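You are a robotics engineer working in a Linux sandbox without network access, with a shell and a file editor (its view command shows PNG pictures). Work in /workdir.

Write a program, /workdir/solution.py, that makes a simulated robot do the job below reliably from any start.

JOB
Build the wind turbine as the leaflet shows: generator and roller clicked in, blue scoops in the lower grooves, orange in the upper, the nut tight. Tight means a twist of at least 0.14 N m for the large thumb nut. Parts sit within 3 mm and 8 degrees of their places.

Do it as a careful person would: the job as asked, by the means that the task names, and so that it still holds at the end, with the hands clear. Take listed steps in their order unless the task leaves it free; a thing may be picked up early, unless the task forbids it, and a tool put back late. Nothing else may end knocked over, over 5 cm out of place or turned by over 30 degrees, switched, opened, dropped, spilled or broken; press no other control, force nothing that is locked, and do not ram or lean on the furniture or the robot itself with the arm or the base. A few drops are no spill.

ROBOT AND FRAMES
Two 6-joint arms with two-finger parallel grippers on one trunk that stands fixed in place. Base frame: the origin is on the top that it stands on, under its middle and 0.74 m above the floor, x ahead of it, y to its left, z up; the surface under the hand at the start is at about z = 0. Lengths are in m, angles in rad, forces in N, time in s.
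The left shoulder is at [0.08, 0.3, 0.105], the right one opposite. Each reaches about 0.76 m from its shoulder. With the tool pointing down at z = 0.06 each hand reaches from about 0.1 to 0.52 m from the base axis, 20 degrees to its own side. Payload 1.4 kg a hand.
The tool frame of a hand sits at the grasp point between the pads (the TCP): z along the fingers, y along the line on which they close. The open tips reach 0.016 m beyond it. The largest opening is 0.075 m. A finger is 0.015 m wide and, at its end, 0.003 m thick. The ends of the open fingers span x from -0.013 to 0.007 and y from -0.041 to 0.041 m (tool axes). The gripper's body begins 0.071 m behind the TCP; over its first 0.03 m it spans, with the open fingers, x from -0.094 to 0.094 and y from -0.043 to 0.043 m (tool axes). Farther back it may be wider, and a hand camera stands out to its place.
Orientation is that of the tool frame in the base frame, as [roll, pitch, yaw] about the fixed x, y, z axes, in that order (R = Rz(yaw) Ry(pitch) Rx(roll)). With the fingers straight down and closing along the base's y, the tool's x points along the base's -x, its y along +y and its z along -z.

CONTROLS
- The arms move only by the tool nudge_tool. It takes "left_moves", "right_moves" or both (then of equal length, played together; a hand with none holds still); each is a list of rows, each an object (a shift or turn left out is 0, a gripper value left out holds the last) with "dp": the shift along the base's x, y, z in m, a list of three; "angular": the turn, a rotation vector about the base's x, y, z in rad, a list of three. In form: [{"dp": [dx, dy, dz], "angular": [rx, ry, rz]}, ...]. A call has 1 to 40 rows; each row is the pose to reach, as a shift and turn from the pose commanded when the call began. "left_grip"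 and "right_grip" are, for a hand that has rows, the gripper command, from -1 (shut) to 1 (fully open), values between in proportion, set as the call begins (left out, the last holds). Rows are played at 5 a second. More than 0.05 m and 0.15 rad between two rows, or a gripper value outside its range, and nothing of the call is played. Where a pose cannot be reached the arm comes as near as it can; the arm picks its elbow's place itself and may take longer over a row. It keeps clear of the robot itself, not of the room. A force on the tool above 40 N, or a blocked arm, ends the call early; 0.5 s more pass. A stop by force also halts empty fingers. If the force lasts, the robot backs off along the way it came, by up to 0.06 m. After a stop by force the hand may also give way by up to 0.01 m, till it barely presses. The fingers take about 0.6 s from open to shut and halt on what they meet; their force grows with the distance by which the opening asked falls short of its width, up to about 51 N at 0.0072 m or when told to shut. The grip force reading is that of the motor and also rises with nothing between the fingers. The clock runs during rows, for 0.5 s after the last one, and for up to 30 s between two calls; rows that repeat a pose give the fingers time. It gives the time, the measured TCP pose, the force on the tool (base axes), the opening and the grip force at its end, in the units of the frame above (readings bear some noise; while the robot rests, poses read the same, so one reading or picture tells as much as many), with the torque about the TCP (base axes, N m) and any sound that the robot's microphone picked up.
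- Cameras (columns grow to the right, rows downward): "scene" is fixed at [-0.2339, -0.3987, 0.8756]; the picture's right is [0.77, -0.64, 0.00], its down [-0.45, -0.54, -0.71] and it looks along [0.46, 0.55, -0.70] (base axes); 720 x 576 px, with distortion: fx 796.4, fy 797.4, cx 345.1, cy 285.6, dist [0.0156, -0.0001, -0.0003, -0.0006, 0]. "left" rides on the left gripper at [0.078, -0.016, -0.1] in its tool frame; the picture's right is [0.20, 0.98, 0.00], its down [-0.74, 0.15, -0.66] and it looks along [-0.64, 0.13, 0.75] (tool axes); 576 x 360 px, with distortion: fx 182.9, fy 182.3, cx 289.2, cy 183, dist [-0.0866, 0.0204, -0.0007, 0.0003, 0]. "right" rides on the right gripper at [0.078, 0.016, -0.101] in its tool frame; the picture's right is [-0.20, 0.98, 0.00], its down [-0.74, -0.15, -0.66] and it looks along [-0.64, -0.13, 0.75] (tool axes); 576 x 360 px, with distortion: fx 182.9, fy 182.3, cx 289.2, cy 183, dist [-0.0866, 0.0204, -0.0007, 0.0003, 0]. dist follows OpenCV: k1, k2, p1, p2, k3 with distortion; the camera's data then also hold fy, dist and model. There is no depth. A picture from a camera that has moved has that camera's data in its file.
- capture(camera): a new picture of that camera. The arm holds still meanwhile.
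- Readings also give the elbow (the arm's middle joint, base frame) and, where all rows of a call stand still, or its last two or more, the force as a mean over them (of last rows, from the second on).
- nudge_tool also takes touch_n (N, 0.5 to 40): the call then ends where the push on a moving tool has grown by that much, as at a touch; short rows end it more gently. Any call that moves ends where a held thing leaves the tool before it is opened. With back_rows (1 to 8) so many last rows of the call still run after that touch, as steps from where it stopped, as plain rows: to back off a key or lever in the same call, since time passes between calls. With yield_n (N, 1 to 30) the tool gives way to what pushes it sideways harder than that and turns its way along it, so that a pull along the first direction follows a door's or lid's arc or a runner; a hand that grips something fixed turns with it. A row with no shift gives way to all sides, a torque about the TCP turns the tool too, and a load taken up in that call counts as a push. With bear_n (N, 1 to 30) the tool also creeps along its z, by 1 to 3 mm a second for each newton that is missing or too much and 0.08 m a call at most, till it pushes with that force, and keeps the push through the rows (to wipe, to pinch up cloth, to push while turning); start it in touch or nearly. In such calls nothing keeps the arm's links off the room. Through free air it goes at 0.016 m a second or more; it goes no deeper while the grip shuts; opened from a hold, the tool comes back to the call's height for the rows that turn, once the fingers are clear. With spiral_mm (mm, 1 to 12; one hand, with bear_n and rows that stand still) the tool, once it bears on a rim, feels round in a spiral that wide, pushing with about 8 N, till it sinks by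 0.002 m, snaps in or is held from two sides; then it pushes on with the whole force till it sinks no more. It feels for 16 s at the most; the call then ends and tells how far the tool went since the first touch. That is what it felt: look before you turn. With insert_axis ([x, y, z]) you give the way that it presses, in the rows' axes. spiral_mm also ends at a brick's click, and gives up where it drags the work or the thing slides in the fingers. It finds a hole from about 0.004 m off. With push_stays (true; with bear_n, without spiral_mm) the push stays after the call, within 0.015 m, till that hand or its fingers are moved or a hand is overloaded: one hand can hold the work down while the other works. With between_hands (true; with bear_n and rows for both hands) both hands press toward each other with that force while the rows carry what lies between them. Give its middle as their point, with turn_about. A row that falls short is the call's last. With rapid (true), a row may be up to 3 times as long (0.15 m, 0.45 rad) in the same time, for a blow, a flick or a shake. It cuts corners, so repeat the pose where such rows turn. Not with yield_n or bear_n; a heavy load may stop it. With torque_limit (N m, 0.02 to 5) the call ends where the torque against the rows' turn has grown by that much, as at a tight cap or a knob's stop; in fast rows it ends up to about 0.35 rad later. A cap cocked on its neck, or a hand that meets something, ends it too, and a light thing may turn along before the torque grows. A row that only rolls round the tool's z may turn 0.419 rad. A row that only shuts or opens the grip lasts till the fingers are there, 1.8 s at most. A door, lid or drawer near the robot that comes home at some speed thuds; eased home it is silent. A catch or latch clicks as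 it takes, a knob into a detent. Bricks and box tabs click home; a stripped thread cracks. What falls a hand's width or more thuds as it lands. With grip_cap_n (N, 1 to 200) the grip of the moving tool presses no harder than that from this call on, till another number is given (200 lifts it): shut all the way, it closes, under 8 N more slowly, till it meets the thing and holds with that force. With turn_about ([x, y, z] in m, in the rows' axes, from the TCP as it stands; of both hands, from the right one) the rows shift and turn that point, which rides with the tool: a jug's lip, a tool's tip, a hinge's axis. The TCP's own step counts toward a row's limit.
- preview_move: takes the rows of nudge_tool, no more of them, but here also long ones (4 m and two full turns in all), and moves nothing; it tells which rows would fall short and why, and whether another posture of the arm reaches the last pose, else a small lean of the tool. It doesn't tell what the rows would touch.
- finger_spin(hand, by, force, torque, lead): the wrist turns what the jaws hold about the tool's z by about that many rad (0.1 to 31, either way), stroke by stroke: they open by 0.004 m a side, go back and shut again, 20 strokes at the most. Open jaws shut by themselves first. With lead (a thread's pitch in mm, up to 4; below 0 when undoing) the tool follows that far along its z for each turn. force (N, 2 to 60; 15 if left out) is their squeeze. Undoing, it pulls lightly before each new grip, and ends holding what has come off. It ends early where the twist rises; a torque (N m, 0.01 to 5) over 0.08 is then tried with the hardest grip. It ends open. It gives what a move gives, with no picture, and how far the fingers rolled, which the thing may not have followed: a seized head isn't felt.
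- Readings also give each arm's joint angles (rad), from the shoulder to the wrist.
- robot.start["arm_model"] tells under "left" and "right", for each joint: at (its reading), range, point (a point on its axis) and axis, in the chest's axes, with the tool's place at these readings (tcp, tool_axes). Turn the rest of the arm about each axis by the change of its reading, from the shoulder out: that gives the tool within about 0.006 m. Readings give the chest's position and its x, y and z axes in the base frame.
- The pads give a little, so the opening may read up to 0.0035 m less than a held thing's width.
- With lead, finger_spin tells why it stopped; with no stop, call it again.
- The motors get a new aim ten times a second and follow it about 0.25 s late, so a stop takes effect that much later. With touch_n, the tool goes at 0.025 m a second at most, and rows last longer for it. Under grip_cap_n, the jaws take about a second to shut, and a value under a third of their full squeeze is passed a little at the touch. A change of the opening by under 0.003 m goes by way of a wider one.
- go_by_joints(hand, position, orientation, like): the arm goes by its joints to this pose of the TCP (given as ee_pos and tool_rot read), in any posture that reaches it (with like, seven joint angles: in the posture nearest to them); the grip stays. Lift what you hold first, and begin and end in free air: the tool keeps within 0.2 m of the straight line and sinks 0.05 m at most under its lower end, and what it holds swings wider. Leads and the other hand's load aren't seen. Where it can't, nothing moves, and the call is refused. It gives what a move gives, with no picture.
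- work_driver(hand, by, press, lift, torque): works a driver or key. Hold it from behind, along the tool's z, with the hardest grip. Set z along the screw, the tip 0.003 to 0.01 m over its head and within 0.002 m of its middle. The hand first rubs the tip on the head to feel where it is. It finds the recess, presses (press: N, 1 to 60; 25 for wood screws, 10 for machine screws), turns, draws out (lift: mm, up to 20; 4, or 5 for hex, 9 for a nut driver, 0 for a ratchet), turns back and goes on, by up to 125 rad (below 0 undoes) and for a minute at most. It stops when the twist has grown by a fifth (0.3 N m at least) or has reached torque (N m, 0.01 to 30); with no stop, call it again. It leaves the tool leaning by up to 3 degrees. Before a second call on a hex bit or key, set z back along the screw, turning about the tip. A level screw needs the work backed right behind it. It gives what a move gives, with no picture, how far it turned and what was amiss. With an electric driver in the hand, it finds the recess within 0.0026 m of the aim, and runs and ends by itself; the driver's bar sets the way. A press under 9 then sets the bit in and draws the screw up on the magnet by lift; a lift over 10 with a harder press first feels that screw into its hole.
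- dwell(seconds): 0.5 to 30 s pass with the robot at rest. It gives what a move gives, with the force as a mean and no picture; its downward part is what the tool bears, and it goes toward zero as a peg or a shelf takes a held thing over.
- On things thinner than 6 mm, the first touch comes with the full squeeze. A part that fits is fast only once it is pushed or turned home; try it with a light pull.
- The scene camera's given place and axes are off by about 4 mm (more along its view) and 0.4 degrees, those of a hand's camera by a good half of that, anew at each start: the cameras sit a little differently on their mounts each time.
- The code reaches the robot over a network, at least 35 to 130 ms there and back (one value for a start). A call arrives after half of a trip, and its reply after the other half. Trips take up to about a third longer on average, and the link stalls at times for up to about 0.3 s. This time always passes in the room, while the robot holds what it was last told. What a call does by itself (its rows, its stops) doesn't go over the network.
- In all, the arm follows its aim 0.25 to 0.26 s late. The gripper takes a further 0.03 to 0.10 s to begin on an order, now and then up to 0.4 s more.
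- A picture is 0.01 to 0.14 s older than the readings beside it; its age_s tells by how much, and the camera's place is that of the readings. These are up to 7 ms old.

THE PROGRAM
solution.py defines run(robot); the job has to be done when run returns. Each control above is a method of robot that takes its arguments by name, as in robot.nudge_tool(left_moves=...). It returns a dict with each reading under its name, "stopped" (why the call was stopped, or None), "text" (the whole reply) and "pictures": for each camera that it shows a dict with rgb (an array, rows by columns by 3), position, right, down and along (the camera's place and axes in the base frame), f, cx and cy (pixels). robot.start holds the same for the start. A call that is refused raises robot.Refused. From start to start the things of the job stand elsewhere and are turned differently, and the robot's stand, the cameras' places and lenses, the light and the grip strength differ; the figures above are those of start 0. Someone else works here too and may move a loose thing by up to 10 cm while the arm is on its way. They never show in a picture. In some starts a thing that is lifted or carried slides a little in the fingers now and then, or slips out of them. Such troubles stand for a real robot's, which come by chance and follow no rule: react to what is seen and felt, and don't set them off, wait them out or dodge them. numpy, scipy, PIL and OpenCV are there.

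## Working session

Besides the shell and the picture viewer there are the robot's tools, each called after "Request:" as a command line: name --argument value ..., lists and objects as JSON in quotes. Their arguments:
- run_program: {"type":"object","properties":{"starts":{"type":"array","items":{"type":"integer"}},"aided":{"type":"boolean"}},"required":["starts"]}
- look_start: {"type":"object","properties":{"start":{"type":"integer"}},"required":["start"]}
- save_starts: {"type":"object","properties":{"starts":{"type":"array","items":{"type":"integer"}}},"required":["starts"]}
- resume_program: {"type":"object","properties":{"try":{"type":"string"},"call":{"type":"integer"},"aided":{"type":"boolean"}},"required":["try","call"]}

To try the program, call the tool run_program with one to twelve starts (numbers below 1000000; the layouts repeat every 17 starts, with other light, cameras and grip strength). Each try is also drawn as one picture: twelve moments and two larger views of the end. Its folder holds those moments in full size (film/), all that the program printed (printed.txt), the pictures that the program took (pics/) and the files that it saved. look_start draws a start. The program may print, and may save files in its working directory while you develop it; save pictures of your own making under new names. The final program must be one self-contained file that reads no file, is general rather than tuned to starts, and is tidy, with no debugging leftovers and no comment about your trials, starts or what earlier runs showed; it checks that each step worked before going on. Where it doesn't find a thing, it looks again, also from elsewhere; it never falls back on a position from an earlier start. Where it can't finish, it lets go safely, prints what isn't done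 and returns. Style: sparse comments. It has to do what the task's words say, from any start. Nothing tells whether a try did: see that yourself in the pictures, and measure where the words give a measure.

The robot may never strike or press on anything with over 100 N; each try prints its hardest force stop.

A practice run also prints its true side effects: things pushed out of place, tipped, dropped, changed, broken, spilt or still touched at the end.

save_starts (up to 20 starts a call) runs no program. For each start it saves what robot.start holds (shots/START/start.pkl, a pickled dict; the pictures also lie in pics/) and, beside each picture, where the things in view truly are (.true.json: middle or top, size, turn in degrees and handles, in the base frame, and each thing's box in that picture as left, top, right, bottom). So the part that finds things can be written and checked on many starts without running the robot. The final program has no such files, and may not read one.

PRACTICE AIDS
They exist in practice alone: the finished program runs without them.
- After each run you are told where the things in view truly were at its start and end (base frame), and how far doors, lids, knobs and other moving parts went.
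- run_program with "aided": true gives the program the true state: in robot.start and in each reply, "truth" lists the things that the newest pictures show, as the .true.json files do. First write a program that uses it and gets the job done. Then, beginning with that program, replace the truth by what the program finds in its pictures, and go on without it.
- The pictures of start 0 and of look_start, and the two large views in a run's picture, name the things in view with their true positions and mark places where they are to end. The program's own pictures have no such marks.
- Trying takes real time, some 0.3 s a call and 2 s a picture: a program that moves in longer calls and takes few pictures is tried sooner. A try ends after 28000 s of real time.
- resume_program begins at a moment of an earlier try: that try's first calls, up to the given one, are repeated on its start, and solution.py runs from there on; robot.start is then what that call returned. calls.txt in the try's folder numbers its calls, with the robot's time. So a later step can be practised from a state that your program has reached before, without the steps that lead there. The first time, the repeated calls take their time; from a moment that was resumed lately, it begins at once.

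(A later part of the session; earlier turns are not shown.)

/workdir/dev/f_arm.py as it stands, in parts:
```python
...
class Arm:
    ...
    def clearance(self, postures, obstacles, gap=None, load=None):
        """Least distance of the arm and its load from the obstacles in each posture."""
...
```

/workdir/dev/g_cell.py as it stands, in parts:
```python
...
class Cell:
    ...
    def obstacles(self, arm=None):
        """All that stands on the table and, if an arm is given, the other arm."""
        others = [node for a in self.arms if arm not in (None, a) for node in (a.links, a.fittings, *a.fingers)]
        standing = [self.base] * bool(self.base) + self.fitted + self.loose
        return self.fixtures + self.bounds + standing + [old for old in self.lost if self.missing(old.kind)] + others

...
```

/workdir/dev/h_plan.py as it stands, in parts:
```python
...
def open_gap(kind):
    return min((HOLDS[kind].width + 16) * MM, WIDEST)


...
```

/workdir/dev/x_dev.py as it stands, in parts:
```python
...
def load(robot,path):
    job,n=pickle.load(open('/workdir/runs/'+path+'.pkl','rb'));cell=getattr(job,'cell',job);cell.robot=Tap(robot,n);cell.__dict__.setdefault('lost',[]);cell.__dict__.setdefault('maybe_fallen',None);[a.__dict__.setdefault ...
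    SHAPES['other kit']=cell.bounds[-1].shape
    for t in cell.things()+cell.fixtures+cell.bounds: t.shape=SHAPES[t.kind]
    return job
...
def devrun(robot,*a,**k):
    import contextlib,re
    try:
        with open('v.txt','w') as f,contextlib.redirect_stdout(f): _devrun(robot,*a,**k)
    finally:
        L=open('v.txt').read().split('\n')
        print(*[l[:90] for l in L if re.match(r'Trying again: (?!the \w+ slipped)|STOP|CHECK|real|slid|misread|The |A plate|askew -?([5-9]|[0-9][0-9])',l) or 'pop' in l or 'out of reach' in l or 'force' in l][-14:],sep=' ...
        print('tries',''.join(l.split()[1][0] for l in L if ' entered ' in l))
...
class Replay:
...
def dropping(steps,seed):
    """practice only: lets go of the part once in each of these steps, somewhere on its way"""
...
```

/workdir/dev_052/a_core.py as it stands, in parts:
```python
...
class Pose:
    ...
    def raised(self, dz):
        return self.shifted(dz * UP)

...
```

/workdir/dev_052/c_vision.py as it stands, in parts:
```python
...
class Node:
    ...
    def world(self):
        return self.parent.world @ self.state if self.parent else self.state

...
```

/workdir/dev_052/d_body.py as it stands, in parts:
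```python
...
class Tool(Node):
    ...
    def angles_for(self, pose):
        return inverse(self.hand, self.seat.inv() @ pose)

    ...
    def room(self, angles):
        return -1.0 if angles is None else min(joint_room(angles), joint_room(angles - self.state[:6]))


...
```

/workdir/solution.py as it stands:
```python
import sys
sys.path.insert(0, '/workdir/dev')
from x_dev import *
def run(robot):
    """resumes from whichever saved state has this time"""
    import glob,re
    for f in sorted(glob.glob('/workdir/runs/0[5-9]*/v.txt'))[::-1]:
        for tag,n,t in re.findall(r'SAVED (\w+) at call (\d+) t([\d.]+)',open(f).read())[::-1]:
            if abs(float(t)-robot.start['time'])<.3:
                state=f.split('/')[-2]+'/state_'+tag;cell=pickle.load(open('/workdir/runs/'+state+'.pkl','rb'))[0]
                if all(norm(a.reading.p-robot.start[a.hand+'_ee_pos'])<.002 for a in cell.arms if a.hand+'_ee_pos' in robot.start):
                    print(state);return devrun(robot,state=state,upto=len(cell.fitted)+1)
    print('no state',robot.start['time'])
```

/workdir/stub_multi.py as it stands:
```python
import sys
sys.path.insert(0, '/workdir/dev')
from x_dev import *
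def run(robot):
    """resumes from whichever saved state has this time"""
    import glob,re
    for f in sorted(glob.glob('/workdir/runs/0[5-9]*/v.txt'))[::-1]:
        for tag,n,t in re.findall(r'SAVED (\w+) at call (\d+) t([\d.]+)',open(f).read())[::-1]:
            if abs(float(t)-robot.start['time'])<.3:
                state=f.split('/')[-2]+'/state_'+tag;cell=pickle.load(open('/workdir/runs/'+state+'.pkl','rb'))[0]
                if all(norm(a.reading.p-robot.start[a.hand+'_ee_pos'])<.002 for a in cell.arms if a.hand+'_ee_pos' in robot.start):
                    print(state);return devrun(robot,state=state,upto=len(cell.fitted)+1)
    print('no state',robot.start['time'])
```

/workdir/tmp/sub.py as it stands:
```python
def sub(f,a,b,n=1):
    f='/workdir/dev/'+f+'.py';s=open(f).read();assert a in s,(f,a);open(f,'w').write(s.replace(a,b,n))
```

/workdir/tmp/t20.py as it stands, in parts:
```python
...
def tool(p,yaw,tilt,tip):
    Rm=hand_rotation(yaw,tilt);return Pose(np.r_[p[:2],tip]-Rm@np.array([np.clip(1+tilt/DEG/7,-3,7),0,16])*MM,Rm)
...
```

Request:
resume_program --try "052_start162" --call 144 --aided true

```text
start 162: the program ran to its end; ended at 293 s after 82 calls; force stops 0; side effects: none; picture: runs/053_start162/film.png
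truly, at the start (base frame, m): ball bearing middle [0.045, -0.144, 0.004], turned -17.0 degrees; drive wheel middle [0.301, 0.207, 0.007], turned 81.0 degrees; rotor plate middle [0.201, -0.018, 0.028], turned -133.0 degrees; blue scoop middle [0.184, -0.154, 0.026], turned -151.0 degrees; blue scoop middle [0.43, 0.15, 0.026], turned 175.0 degrees; blue scoop middle [0.371, -0.174, 0.026], turned -178.0 degrees; rotor plate middle [0.471, 0.041, 0.028], turned -95.0 degrees; orange scoop middle [0.255, -0.19, 0.026], turned -43.0 degrees; orange scoop middle [0.431, -0.159, 0.026], turned -163.0 degrees; orange scoop middle [0.324, -0.267, 0.026], turned 76.0 degrees; rotor disc middle [0.462, 0.359, 0.007], turned 175.0 degrees; generator middle [0.203, 0.192, 0.018], turned -117.0 degrees; drive roller middle [0.447, -0.216, 0.006], turned 164.0 degrees; large thumb nut middle [0.355, -0.078, 0.008], turned 43.0 degrees; bumper middle [0.395, -0.305, 0.007], turned -90.0 degrees; axle keeper middle [0.395, -0.36, 0.005], turned -90.0 degrees
truly, at the end (base frame, m): ball bearing middle [0.045, -0.144, 0.004], turned -17.0 degrees; drive wheel middle [0.301, 0.207, 0.007], turned 81.0 degrees; rotor plate middle [0.138, 0.029, 0.028], turned -137.0 degrees; blue scoop middle [0.184, -0.154, 0.026], turned -151.0 degrees; blue scoop middle [0.43, 0.15, 0.026], turned 175.0 degrees; blue scoop middle [0.371, -0.174, 0.026], turned -178.0 degrees; rotor plate middle [0.471, 0.041, 0.028], turned -95.0 degrees; orange scoop middle [0.255, -0.19, 0.026], turned -43.0 degrees; orange scoop middle [0.431, -0.159, 0.026], turned -163.0 degrees; orange scoop middle [0.324, -0.267, 0.026], turned 76.0 degrees; rotor disc middle [0.462, 0.359, 0.007], turned 175.0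 degrees; generator middle [0.345, 0.04, 0.034], turned 142.0 degrees; drive roller middle [0.345, 0.04, 0.048], turned -136.0 degrees; large thumb nut middle [0.355, -0.078, 0.008], turned 43.0 degrees; wheel axle middle [0.285, -0.41, 0.022], turned -90.0 degrees; buggy chassis middle [0.455, -0.61, 0.028], turned -90.0 degrees
052_start162/state_end
real 85 clicks 2
tries r
```

Request:
resume_program --try "052_start160" --call 141 --aided true

```text
start 160: the program ran to its end; ended at 159 s after 0 calls; force stops 0; side effects: none; picture: runs/054_start160/film.png
truly, at the start (base frame, m): ball bearing middle [0.21, -0.041, 0.004], turned 156.0 degrees; drive wheel middle [0.215, 0.314, 0.007], turned 29.0 degrees; rotor plate middle [0.202, 0.055, 0.028], turned 88.0 degrees; blue scoop middle [0.461, -0.098, 0.026], turned -180.0 degrees; blue scoop middle [0.145, -0.205, 0.026], turned 165.0 degrees; blue scoop middle [0.414, -0.174, 0.026], turned -62.0 degrees; rotor plate middle [0.446, 0.337, 0.028], turned -70.0 degrees; orange scoop middle [0.306, -0.023, 0.026], turned -118.0 degrees; orange scoop middle [0.26, -0.08, 0.026], turned 162.0 degrees; orange scoop middle [0.399, -0.116, 0.026], turned -112.0 degrees; rotor disc middle [0.23, 0.498, 0.007], turned 46.0 degrees; generator middle [0.403, -0.044, 0.018], turned 19.0 degrees; drive roller middle [0.283, -0.161, 0.006], turned -69.0 degrees; large thumb nut middle [0.429, 0.011, 0.008], turned 53.0 degrees; axle keeper middle [0.395, -0.31, 0.005], turned -90.0 degrees; bumper middle [0.395, -0.255, 0.007], turned -90.0 degrees
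truly, at the end (base frame, m): ball bearing middle [0.21, -0.041, 0.004], turned 156.0 degrees; drive wheel middle [0.215, 0.314, 0.007], turned 29.0 degrees; rotor plate middle [0.202, 0.055, 0.028], turned 88.0 degrees; blue scoop middle [0.467, -0.099, 0.026], turned 160.0 degrees; blue scoop middle [0.145, -0.205, 0.026], turned 165.0 degrees; blue scoop middle [0.414, -0.174, 0.026], turned -62.0 degrees; rotor plate middle [0.446, 0.337, 0.028], turned -70.0 degrees; orange scoop middle [0.306, -0.023, 0.026], turned -118.0 degrees; orange scoop middle [0.26, -0.08, 0.026], turned 162.0 degrees; orange scoop middle [0.399, -0.116, 0.026], turned -112.0 degrees; rotor disc middle [0.23, 0.498, 0.007], turned 46.0 degrees; generator middle [0.345, 0.09, 0.034], turned 21.0 degrees; drive roller middle [0.466, -0.091, 0.006], turned 78.0 degrees; large thumb nut middle [0.429, 0.011, 0.008], turned 53.0 degrees; buggy chassis middle [0.455, -0.56, 0.028], turned -90.0 degrees; roof panel middle [0.485, -0.738, 0.014], turned -90.0 degrees
no state 158.9
```

```bash
cd /workdir && sed -i "s/abs(float(t)-robot.start\['time'\])<.3/-.3<robot.start['time']-float(t)<60/" stub_multi.py && cp stub_multi.py solution.py
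```

```text
(no output)
```

Request:
resume_program --try "052_start160" --call 141 --aided true

```text
start 160: the program ran to its end; ended at 272 s after 102 calls; force stops 0; side effects: none; picture: runs/055_start160/film.png
truly, at the start (base frame, m): ball bearing middle [0.21, -0.041, 0.004], turned 156.0 degrees; drive wheel middle [0.215, 0.314, 0.007], turned 29.0 degrees; rotor plate middle [0.202, 0.055, 0.028], turned 88.0 degrees; blue scoop middle [0.461, -0.098, 0.026], turned -180.0 degrees; blue scoop middle [0.145, -0.205, 0.026], turned 165.0 degrees; blue scoop middle [0.414, -0.174, 0.026], turned -62.0 degrees; rotor plate middle [0.446, 0.337, 0.028], turned -70.0 degrees; orange scoop middle [0.306, -0.023, 0.026], turned -118.0 degrees; orange scoop middle [0.26, -0.08, 0.026], turned 162.0 degrees; orange scoop middle [0.399, -0.116, 0.026], turned -112.0 degrees; rotor disc middle [0.23, 0.498, 0.007], turned 46.0 degrees; generator middle [0.403, -0.044, 0.018], turned 19.0 degrees; drive roller middle [0.283, -0.161, 0.006], turned -69.0 degrees; large thumb nut middle [0.429, 0.011, 0.008], turned 53.0 degrees; axle keeper middle [0.395, -0.31, 0.005], turned -90.0 degrees; bumper middle [0.395, -0.255, 0.007], turned -90.0 degrees
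truly, at the end (base frame, m): ball bearing middle [0.21, -0.041, 0.004], turned 156.0 degrees; drive wheel middle [0.215, 0.314, 0.007], turned 29.0 degrees; rotor plate middle [0.202, 0.055, 0.028], turned 88.0 degrees; blue scoop middle [0.471, 0.064, 0.026], turned -150.0 degrees; blue scoop middle [0.145, -0.205, 0.026], turned 165.0 degrees; blue scoop middle [0.414, -0.174, 0.026], turned -62.0 degrees; rotor plate middle [0.446, 0.337, 0.028], turned -70.0 degrees; orange scoop middle [0.306, -0.023, 0.026], turned -118.0 degrees; orange scoop middle [0.26, -0.08, 0.026], turned 162.0 degrees; orange scoop middle [0.399, -0.116, 0.026], turned -112.0 degrees; rotor disc middle [0.23, 0.498, 0.007], turned 46.0 degrees; generator middle [0.345, 0.09, 0.034], turned 21.0 degrees; drive roller middle [0.345, 0.09, 0.048], turned 81.0 degrees; large thumb nut middle [0.429, 0.011, 0.008], turned 53.0 degrees; buggy chassis middle [0.455, -0.56, 0.028], turned -90.0 degrees; roof panel middle [0.485, -0.738, 0.014], turned -90.0 degrees
052_start160/state_end
real 92 clicks 2
tries r
```

Request:
resume_program --try "052_start158" --call 332 --aided true

```text
start 158: the program ran to its end; ended at 585 s after 111 calls; force stops 0; side effects: none; picture: runs/056_start158/film.png
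truly, at the start (base frame, m): ball bearing middle [0.409, -0.06, 0.004], turned 112.0 degrees; drive wheel middle [0.34, 0.242, 0.007], turned 34.0 degrees; rotor plate middle [0.475, 0.213, 0.028], turned -90.0 degrees; blue scoop middle [0.191, 0.121, 0.026], turned -56.0 degrees; blue scoop middle [0.285, -0.135, 0.026], turned 180.0 degrees; blue scoop middle [0.293, -0.08, 0.026], turned 140.0 degrees; rotor plate middle [0.46, 0.074, 0.028], turned 36.0 degrees; orange scoop middle [0.265, -0.198, 0.026], turned 124.0 degrees; orange scoop middle [0.143, -0.109, 0.026], turned 52.0 degrees; orange scoop middle [0.236, -0.024, 0.026], turned -28.0 degrees; rotor disc middle [0.383, 0.388, 0.007], turned -58.0 degrees; generator middle [0.257, 0.035, 0.018], turned 121.0 degrees; drive roller middle [0.499, -0.077, 0.006], turned -137.0 degrees; large thumb nut middle [0.368, -0.214, 0.008], turned -47.0 degrees; bumper middle [0.395, -0.305, 0.007], turned -90.0 degrees; axle keeper middle [0.395, -0.36, 0.005], turned -90.0 degrees
truly, at the end (base frame, m): rotor plate middle [0.475, 0.213, 0.028], turned -90.0 degrees; blue scoop middle [0.191, 0.121, 0.026], turned -56.0 degrees; blue scoop middle [0.316, 0.083, 0.087], turned 149.0 degrees; blue scoop middle [0.251, 0.199, 0.026], turned 0.0 degrees; rotor plate middle [0.345, 0.075, 0.086], turned 28.0 degrees; orange scoop middle [0.265, -0.198, 0.026], turned 124.0 degrees; orange scoop middle [0.143, -0.109, 0.026], turned 52.0 degrees; orange scoop middle [0.237, -0.026, 0.026], turned -22.0 degrees; rotor disc middle [0.383, 0.388, 0.007], turned -58.0 degrees; generator middle [0.345, 0.04, 0.034], turned 97.0 degrees; large thumb nut middle [0.368, -0.214, 0.008], turned -47.0 degrees; wheel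 axle middle [0.285, -0.41, 0.022], turned -90.0 degrees; buggy chassis middle [0.455, -0.61, 0.028], turned -90.0 degrees; axle keeper middle [0.395, -0.42, 0.005], turned -90.0 degrees; roof panel middle [0.485, -0.788, 0.014], turned -90.0 degrees; wheel axle middle [0.285, -0.33, 0.022], turned -90.0 degrees
052_start158/state_end
Trying again: the blue is not where it was.
real 149 clicks 2
tries b
```

Request:
resume_program --try "052_start167" --call 352 --aided true

```text
start 167: the program ran to its end; ended at 651 s after 113 calls; force stops 0; side effects: none; picture: runs/057_start167/film.png
truly, at the start (base frame, m): ball bearing middle [0.418, -0.199, 0.004], turned -91.0 degrees; drive wheel middle [0.239, 0.244, 0.007], turned 17.0 degrees; rotor plate middle [0.413, 0.257, 0.028], turned -92.0 degrees; blue scoop middle [0.076, -0.03, 0.026], turned -94.0 degrees; blue scoop middle [0.131, -0.001, 0.026], turned -60.0 degrees; blue scoop middle [0.232, -0.066, 0.026], turned -56.0 degrees; rotor plate middle [0.421, 0.119, 0.028], turned -90.0 degrees; orange scoop middle [0.336, -0.106, 0.026], turned -120.0 degrees; orange scoop middle [0.222, 0.05, 0.026], turned -149.0 degrees; orange scoop middle [0.204, 0.128, 0.026], turned 99.0 degrees; rotor disc middle [0.222, 0.364, 0.007], turned 26.0 degrees; generator middle [0.07, 0.077, 0.018], turned -138.0 degrees; drive roller middle [0.155, 0.212, 0.006], turned 68.0 degrees; large thumb nut middle [0.434, -0.077, 0.008], turned 84.0 degrees; solar battery middle [0.421, -0.268, 0.011], turned 90.0 degrees; axle keeper middle [0.345, -0.31, 0.005], turned -90.0 degrees
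truly, at the end (base frame, m): rotor plate middle [0.295, 0.125, 0.086], turned -91.0 degrees; blue scoop middle [0.304, 0.095, 0.087], turned -91.0 degrees; blue scoop middle [0.316, 0.147, 0.087], turned 30.0 degrees; blue scoop middle [0.271, 0.016, 0.009], turned 79.0 degrees; rotor plate middle [0.454, 0.355, 0.028], turned -96.0 degrees; orange scoop middle [0.336, -0.106, 0.026], turned -120.0 degrees; orange scoop middle [0.222, 0.05, 0.026], turned -149.0 degrees; orange scoop middle [0.204, 0.128, 0.026], turned 99.0 degrees; rotor disc middle [0.222, 0.364, 0.007], turned 26.0 degrees; generator middle [0.295, 0.09, 0.034], turned -174.0 degrees; large thumb nut middle [0.434, -0.077, 0.008], turned 84.0 degrees; buggy chassis middle [0.405, -0.56, 0.028], turned -90.0 degrees; roof panel middle [0.435, -0.738, 0.014], turned -90.0 degrees; wheel axle middle [0.235, -0.36, 0.022], turned -90.0 degrees; axle keeper middle [0.345, -0.37, 0.005], turned -90.0 degrees; wheel axle middle [0.235, -0.28, 0.022], turned -90.0 degrees
052_start167/state_end
real 196 clicks 2
tries b
```

```bash
cd /workdir && grep -v sink runs/057_start167/v.txt | cut -c1-170 | head -30
```

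```text
plan blue 3.0 left [ 68. -32.] tilt 7 arc 18 spot None
  [425 t593.3] every row is in reach
closed [0.2  0.   0.23] gap 3.8
[442] blue lined off 0.3 0.2 12 | err -0.1 0 0.2 | foot 72 tilt 0 (0.4) | F 4.8 -4.6 2.5
[459] blue entered off 0.4 0 -0.4 | err -0.1 0 -0.1 | foot 60 tilt 1 (0.6) | F -3.9 1.1 -0.2
let go blue False [-0.28 -0.3   0.27 -0.63 -0.68 -1.01]
[464] done blue est -0.5 -29.7 60.4 lean 0.2 0.5 | err -0.4 0.4 -0.6 | z 61 113 yaw -91.0 tilt 0
SAVED s7 at call 464 t637.6
real 196 clicks 2
```

```bash
cd /workdir && ls runs/057_start167/ | head -60 | tr '\n' ' '; cat tmp/t66.py; python3 - <<'E'
import sys,os;sys.path.insert(0,'/workdir/dev');os.chdir('/workdir/tmp/f')
from x_dev import *
run='052_start167';cell=load(Replay(run),f'{run}/state_end');print(cell.maybe_fallen,[(p.kind,p.world.p.round(3)) for p in cell.lost])
E
```

```text
calls.txt film film.png log.pkl pics printed.txt solution.py start.pkl state_s7.pkl v.txt v0354_h.jpg v0354_s.jpg v0356_s.jpg v0357_h.jpg v0359_s.jpg v0360_h.jpg v0362_s.jpg v0363_h.jpg v0365_s.jpg v0366_h.jpg v0368_s.jpg v0369_h.jpg v0371_s.jpg v0372_h.jpg v0374_s.jpg v0375_h.jpg v0377_s.jpg v0378_h.jpg v0380_s.jpg v0381_h.jpg v0383_s.jpg v0384_h.jpg v0386_s.jpg v0387_h.jpg v0389_s.jpg v0390_h.jpg v0393_s.jpg v0394_h.jpg v0396_s.jpg v0397_h.jpg v0399_s.jpg v0400_h.jpg v0402_s.jpg v0403_h.jpg v0405_s.jpg v0406_h.jpg v0408_s.jpg v0409_h.jpg v0411_s.jpg v0412_h.jpg v0414_s.jpg v0415_h.jpg v0417_s.jpg v0418_h.jpg v0424_h.jpg v0424_s.jpg v0428_h.jpg v0436_h.jpg v0439_h.jpg v0439_s.jpg """run state n0 n1 kinds out: the search for fallen parts on a run's pictures"""
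import sys,os;sys.path.insert(0,'/workdir/dev');os.chdir('/workdir/tmp/f')
from x_dev import *
import x_dev
run,state,n0,n1,kinds=sys.argv[1],sys.argv[2],int(sys.argv[3]),int(sys.argv[4]),sys.argv[5].split(',')
R=Replay(run);cell=load(R,f'{run}/state_{state}');ims=[];T={}
for a in cell.arms: a.held=None
for n,nm,k,r in R.log:
    if n0<=n<=n1:
        for x in r.get('truth') or []:
            if KIND.get(x['name']) in kinds and (x['tilt']>3 or .004<x['foot_top_z'][0]<.03): T[KIND[x['name']],tuple(np.round(x['centre'],2))]=x
print({k:(v['tilt'],v['centre']) for k,v in T.items()})
g=gauge(cell)
for n,nm,k,r in R.log:
    if n>n1: break
    if nm not in('capture','preview_move') and n>n0-9: cell.take(r)
    if nm=='capture' and n>=n0:
        arm=next((a for a in cell.arms if a.hand==k['camera']),None)
        v=View(R.get(n)['pictures'][k['camera']],arm.camera if arm else cell.scene_camera)
        if arm and not arm.calibrated: cell.calibrate(arm,v)
        if arm and not arm.calibrated: continue
        o,odd=x_dev._update(cell,[v],WIDE if arm else NARROW)
        cell.loose=[t for t in cell.loose if not(t.kind in kinds and (t in odd or KIT[t.kind]==1))]
        for kind in kinds:
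            x,y,_=cell.base.world.p;low,high=(-0.03,y-.46),(x+.36,y+.48)
            if arm: low,high=np.maximum(low,arm.tool.world.p[:2]-.3),np.minimum(high,arm.tool.world.p[:2]+.3)
            s0,t0=find(v,kind,cell.scene(v),low,high);tt=time.time();s,t=find(v,kind,cell.scene(v),low,high,cell.base)
            if not t: print(n,k['camera'][0],kind,'none');continue
            mid=t.world((.009*(kind in SCOOPS),0,t.shape.height/2))-g
            x=min((x for (kk,_),x in T.items() if kk==kind),key=lambda x:norm(mid-x['centre']))
            print(n,k['camera'][0],kind,f'up {s0:.2f} fallen {s:.2f} lean {t.world.lean/DEG:.0f}/{x["tilt"]} az {heading(t.world.R[:,2])/DEG:.0f} x.z {t.world.R[2,0]:.1f} err',f1((mid-x['centre'])*1e3),f'{v.scale(mid)*1e3:.1f}mm {time.time()-tt:.1f}s',flush=True)
            if s>.3 and len(ims)<16:
                u=v.project(t.world(t.shape.middle));h=1.5*t.shape.size/v.scale(mid);z=max(int(110/h),1)
                im=cv2.resize(overlay(v,[Outline(v,t,cell.scene(v)+[t],2)],z,(*(u-h),*(u+h))),(170,170));cv2.putText(im,f'{n} {s:.2f}',(3,14),0,.5,(255,255,0));ims.append(im)
ims+=[np.zeros((170,170,3),np.uint8)]*(-len(ims)%8)
cv2.imwrite(f'/workdir/tmp/{sys.argv[6]}.png',np.vstack([np.hstack(ims[i:i+8]) for i in range(0,len(ims),8)])[...,::-1])
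blue [('plate', array([0.44, 0.33, 0.01])), ('blue', array([0.3 , 0.01, 0.02]))]
```

```bash
cd /workdir && cat > tmp/e4.py <<'E'
from sub import sub
sub('i_job','''        self.cell.maybe_fallen, self.tried = self.kind if self.tried else None, True
''','''        troubled = self.tried or any(old.kind == self.kind for old in self.cell.lost)
        self.cell.maybe_fallen, self.tried = self.kind if troubled else None, True
''')
E
PYTHONPATH=tmp python3 tmp/e4.py
```

```text
(no output)
```

Request:
resume_program --try "052_start167" --call 352 --aided true

```text
start 167: the program ran to its end; ended at 487 s after 22 calls; force stops 0; side effects: none; picture: runs/058_start167/film.png
truly, at the start (base frame, m): ball bearing middle [0.418, -0.199, 0.004], turned -91.0 degrees; drive wheel middle [0.239, 0.244, 0.007], turned 17.0 degrees; rotor plate middle [0.413, 0.257, 0.028], turned -92.0 degrees; blue scoop middle [0.076, -0.03, 0.026], turned -94.0 degrees; blue scoop middle [0.131, -0.001, 0.026], turned -60.0 degrees; blue scoop middle [0.232, -0.066, 0.026], turned -56.0 degrees; rotor plate middle [0.421, 0.119, 0.028], turned -90.0 degrees; orange scoop middle [0.336, -0.106, 0.026], turned -120.0 degrees; orange scoop middle [0.222, 0.05, 0.026], turned -149.0 degrees; orange scoop middle [0.204, 0.128, 0.026], turned 99.0 degrees; rotor disc middle [0.222, 0.364, 0.007], turned 26.0 degrees; generator middle [0.07, 0.077, 0.018], turned -138.0 degrees; drive roller middle [0.155, 0.212, 0.006], turned 68.0 degrees; large thumb nut middle [0.434, -0.077, 0.008], turned 84.0 degrees; solar battery middle [0.421, -0.268, 0.011], turned 90.0 degrees; axle keeper middle [0.345, -0.31, 0.005], turned -90.0 degrees
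truly, at the end (base frame, m): rotor plate middle [0.295, 0.125, 0.086], turned -91.0 degrees; blue scoop middle [0.076, -0.03, 0.026], turned -94.0 degrees; blue scoop middle [0.316, 0.147, 0.087], turned 30.0 degrees; blue scoop middle [0.271, 0.016, 0.009], turned 79.0 degrees; rotor plate middle [0.454, 0.355, 0.028], turned -96.0 degrees; orange scoop middle [0.336, -0.106, 0.026], turned -120.0 degrees; orange scoop middle [0.222, 0.05, 0.026], turned -149.0 degrees; orange scoop middle [0.204, 0.128, 0.026], turned 99.0 degrees; rotor disc middle [0.222, 0.364, 0.007], turned 26.0 degrees; generator middle [0.295, 0.09, 0.034], turned -174.0 degrees; large thumb nut middle [0.434, -0.077, 0.008], turned 84.0 degrees; buggy chassis middle [0.405, -0.56, 0.028], turned -90.0 degrees; roof panel middle [0.435, -0.738, 0.014], turned -90.0 degrees; wheel axle middle [0.235, -0.36, 0.022], turned -90.0 degrees; wheel axle middle [0.235, -0.28, 0.022], turned -90.0 degrees; buggy leaflet middle [0.594, -0.56, 0.133], turned -90.0 degrees
052_start167/state_end
Trying again: there is no room to put down the blue.
Trying again: there is no room to put down the blue.
Trying again: there is no room to put down the blue.
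Trying again: there is no room to put down the blue.
Trying again: there is no room to put down the blue.
Trying again: there is no room to put down the blue.
Trying again: there is no room to put down the blue.
Trying again: there is no room to put down the blue.
Trying again: there is no room to put down the blue.
STOPPED there is no room to put down the blue
real 36 clicks 2
tries
```

```bash
cd /workdir && grep -v sink runs/058_start167/v.txt | cut -c1-170 | head -8; cat > tmp/t71.py <<'E'
import sys,os;sys.path.insert(0,'/workdir/dev');os.chdir('/workdir/tmp/f')
from x_dev import *
run='058_start167';cell=load(Replay(run),f'{run}/state_end');arm=next(a for a in cell.arms if a.held);part=arm.held
print(arm.hand,part.world.p,part.world.R.round(2),arm.stopover.p,arm.stopover.R.round(2))
T=arm.stopover@part.state.inv()
for dz in (0,.005,.022):
    q=arm.tool.angles_for(T.raised(dz));print(q.round(2),arm.tool.room(q),arm.clearance([q],cell.obstacles(),open_gap('blue')),T.R.round(2)[2])
E
python3 tmp/t71.py; python3 tmp/mont.py 058 358 362 370
```

```text
  [354] found blue [297.  10.  19.] (0.7 -0.9 1.7 -57.9 tilt 90/89.6)
plan blue 12.2 left [297.  10.] tilt 90 arc 47 spot [240. -86.  18.]
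  [359 t459.4] every row is in reach
closed [-0.13  0.01 -1.68] gap 51.4
Trying again: there is no room to put down the blue.
Trying again: there is no room to put down the blue.
Trying again: there is no room to put down the blue.
Trying again: there is no room to put down the blue.
left [ 4.1  -0.74  0.03] [[-0.01 -0.15 -0.99]
 [-0.07 -0.99  0.15]
 [-1.    0.07  0.  ]] [ 0.24 -0.09  0.02] [[ 0.01 -0.91 -0.42]
 [ 0.   -0.42  0.91]
 [-1.   -0.01  0.  ]]Traceback (most recent call last):
  File "/workdir/tmp/t71.py", line 7, in <module>
    q=arm.tool.angles_for(T.raised(dz));print(q.round(2),arm.tool.room(q),arm.clearance([q],cell.obstacles(),open_gap('blue')),T.R.round(2)[2])
                                              ^^^^^^^
AttributeError: 'NoneType' object has no attribute 'round'
```

View /workdir/tmp/a.png

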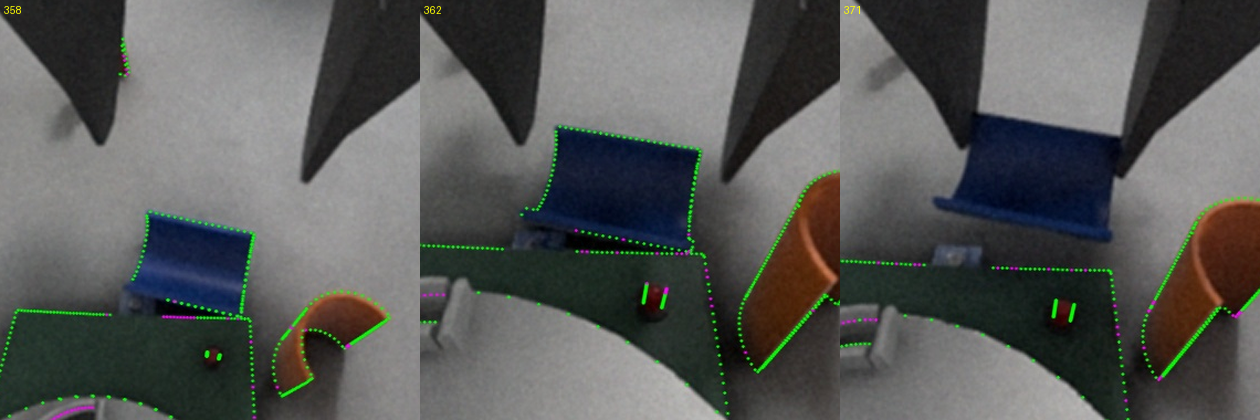

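```bash
cd /workdir && cat > tmp/e4.py <<'E'
from sub import sub
sub('i_job','''    axes = np.array([np.cross((0, 1, 0), part.state.R[:, 2]), (0, 1, 0), part.state.R[:, 2]])
''','''    up = part.state.R[:, 2] if abs(part.state.R[1, 2]) < 0.7 else -UP
    axes = np.array([np.cross((0, 1, 0), up), (0, 1, 0), up])
''')
E
PYTHONPATH=tmp python3 tmp/e4.py; cat > stub_drop.py <<'E'
import sys
sys.path.insert(0, '/workdir/dev')
from x_dev import *
def run(robot):
    seed=int(np.sum(robot.start['pictures']['scene']['rgb'].astype(int)))
    dropping(np.random.default_rng(seed).choice([0,0,0,1,2,3,3,4,4,5,6,7,8,8,9,10,11,12,12,13],4,replace=False),seed)
    devrun(robot)
E
cp stub_drop.py solution.py; rm -rf dev_059; cp -r dev dev_059; sed -i "s#/workdir/dev'#/workdir/dev_059'#" solution.py; grep -n "workdir/dev" dev/x_util.py; df -h /workdir | tail -1; du -sh runs
```

```text
2:sys.path.insert(0,'/workdir/dev')
/dev/vda        252G   14G   68G  17% /
13G	runs
```

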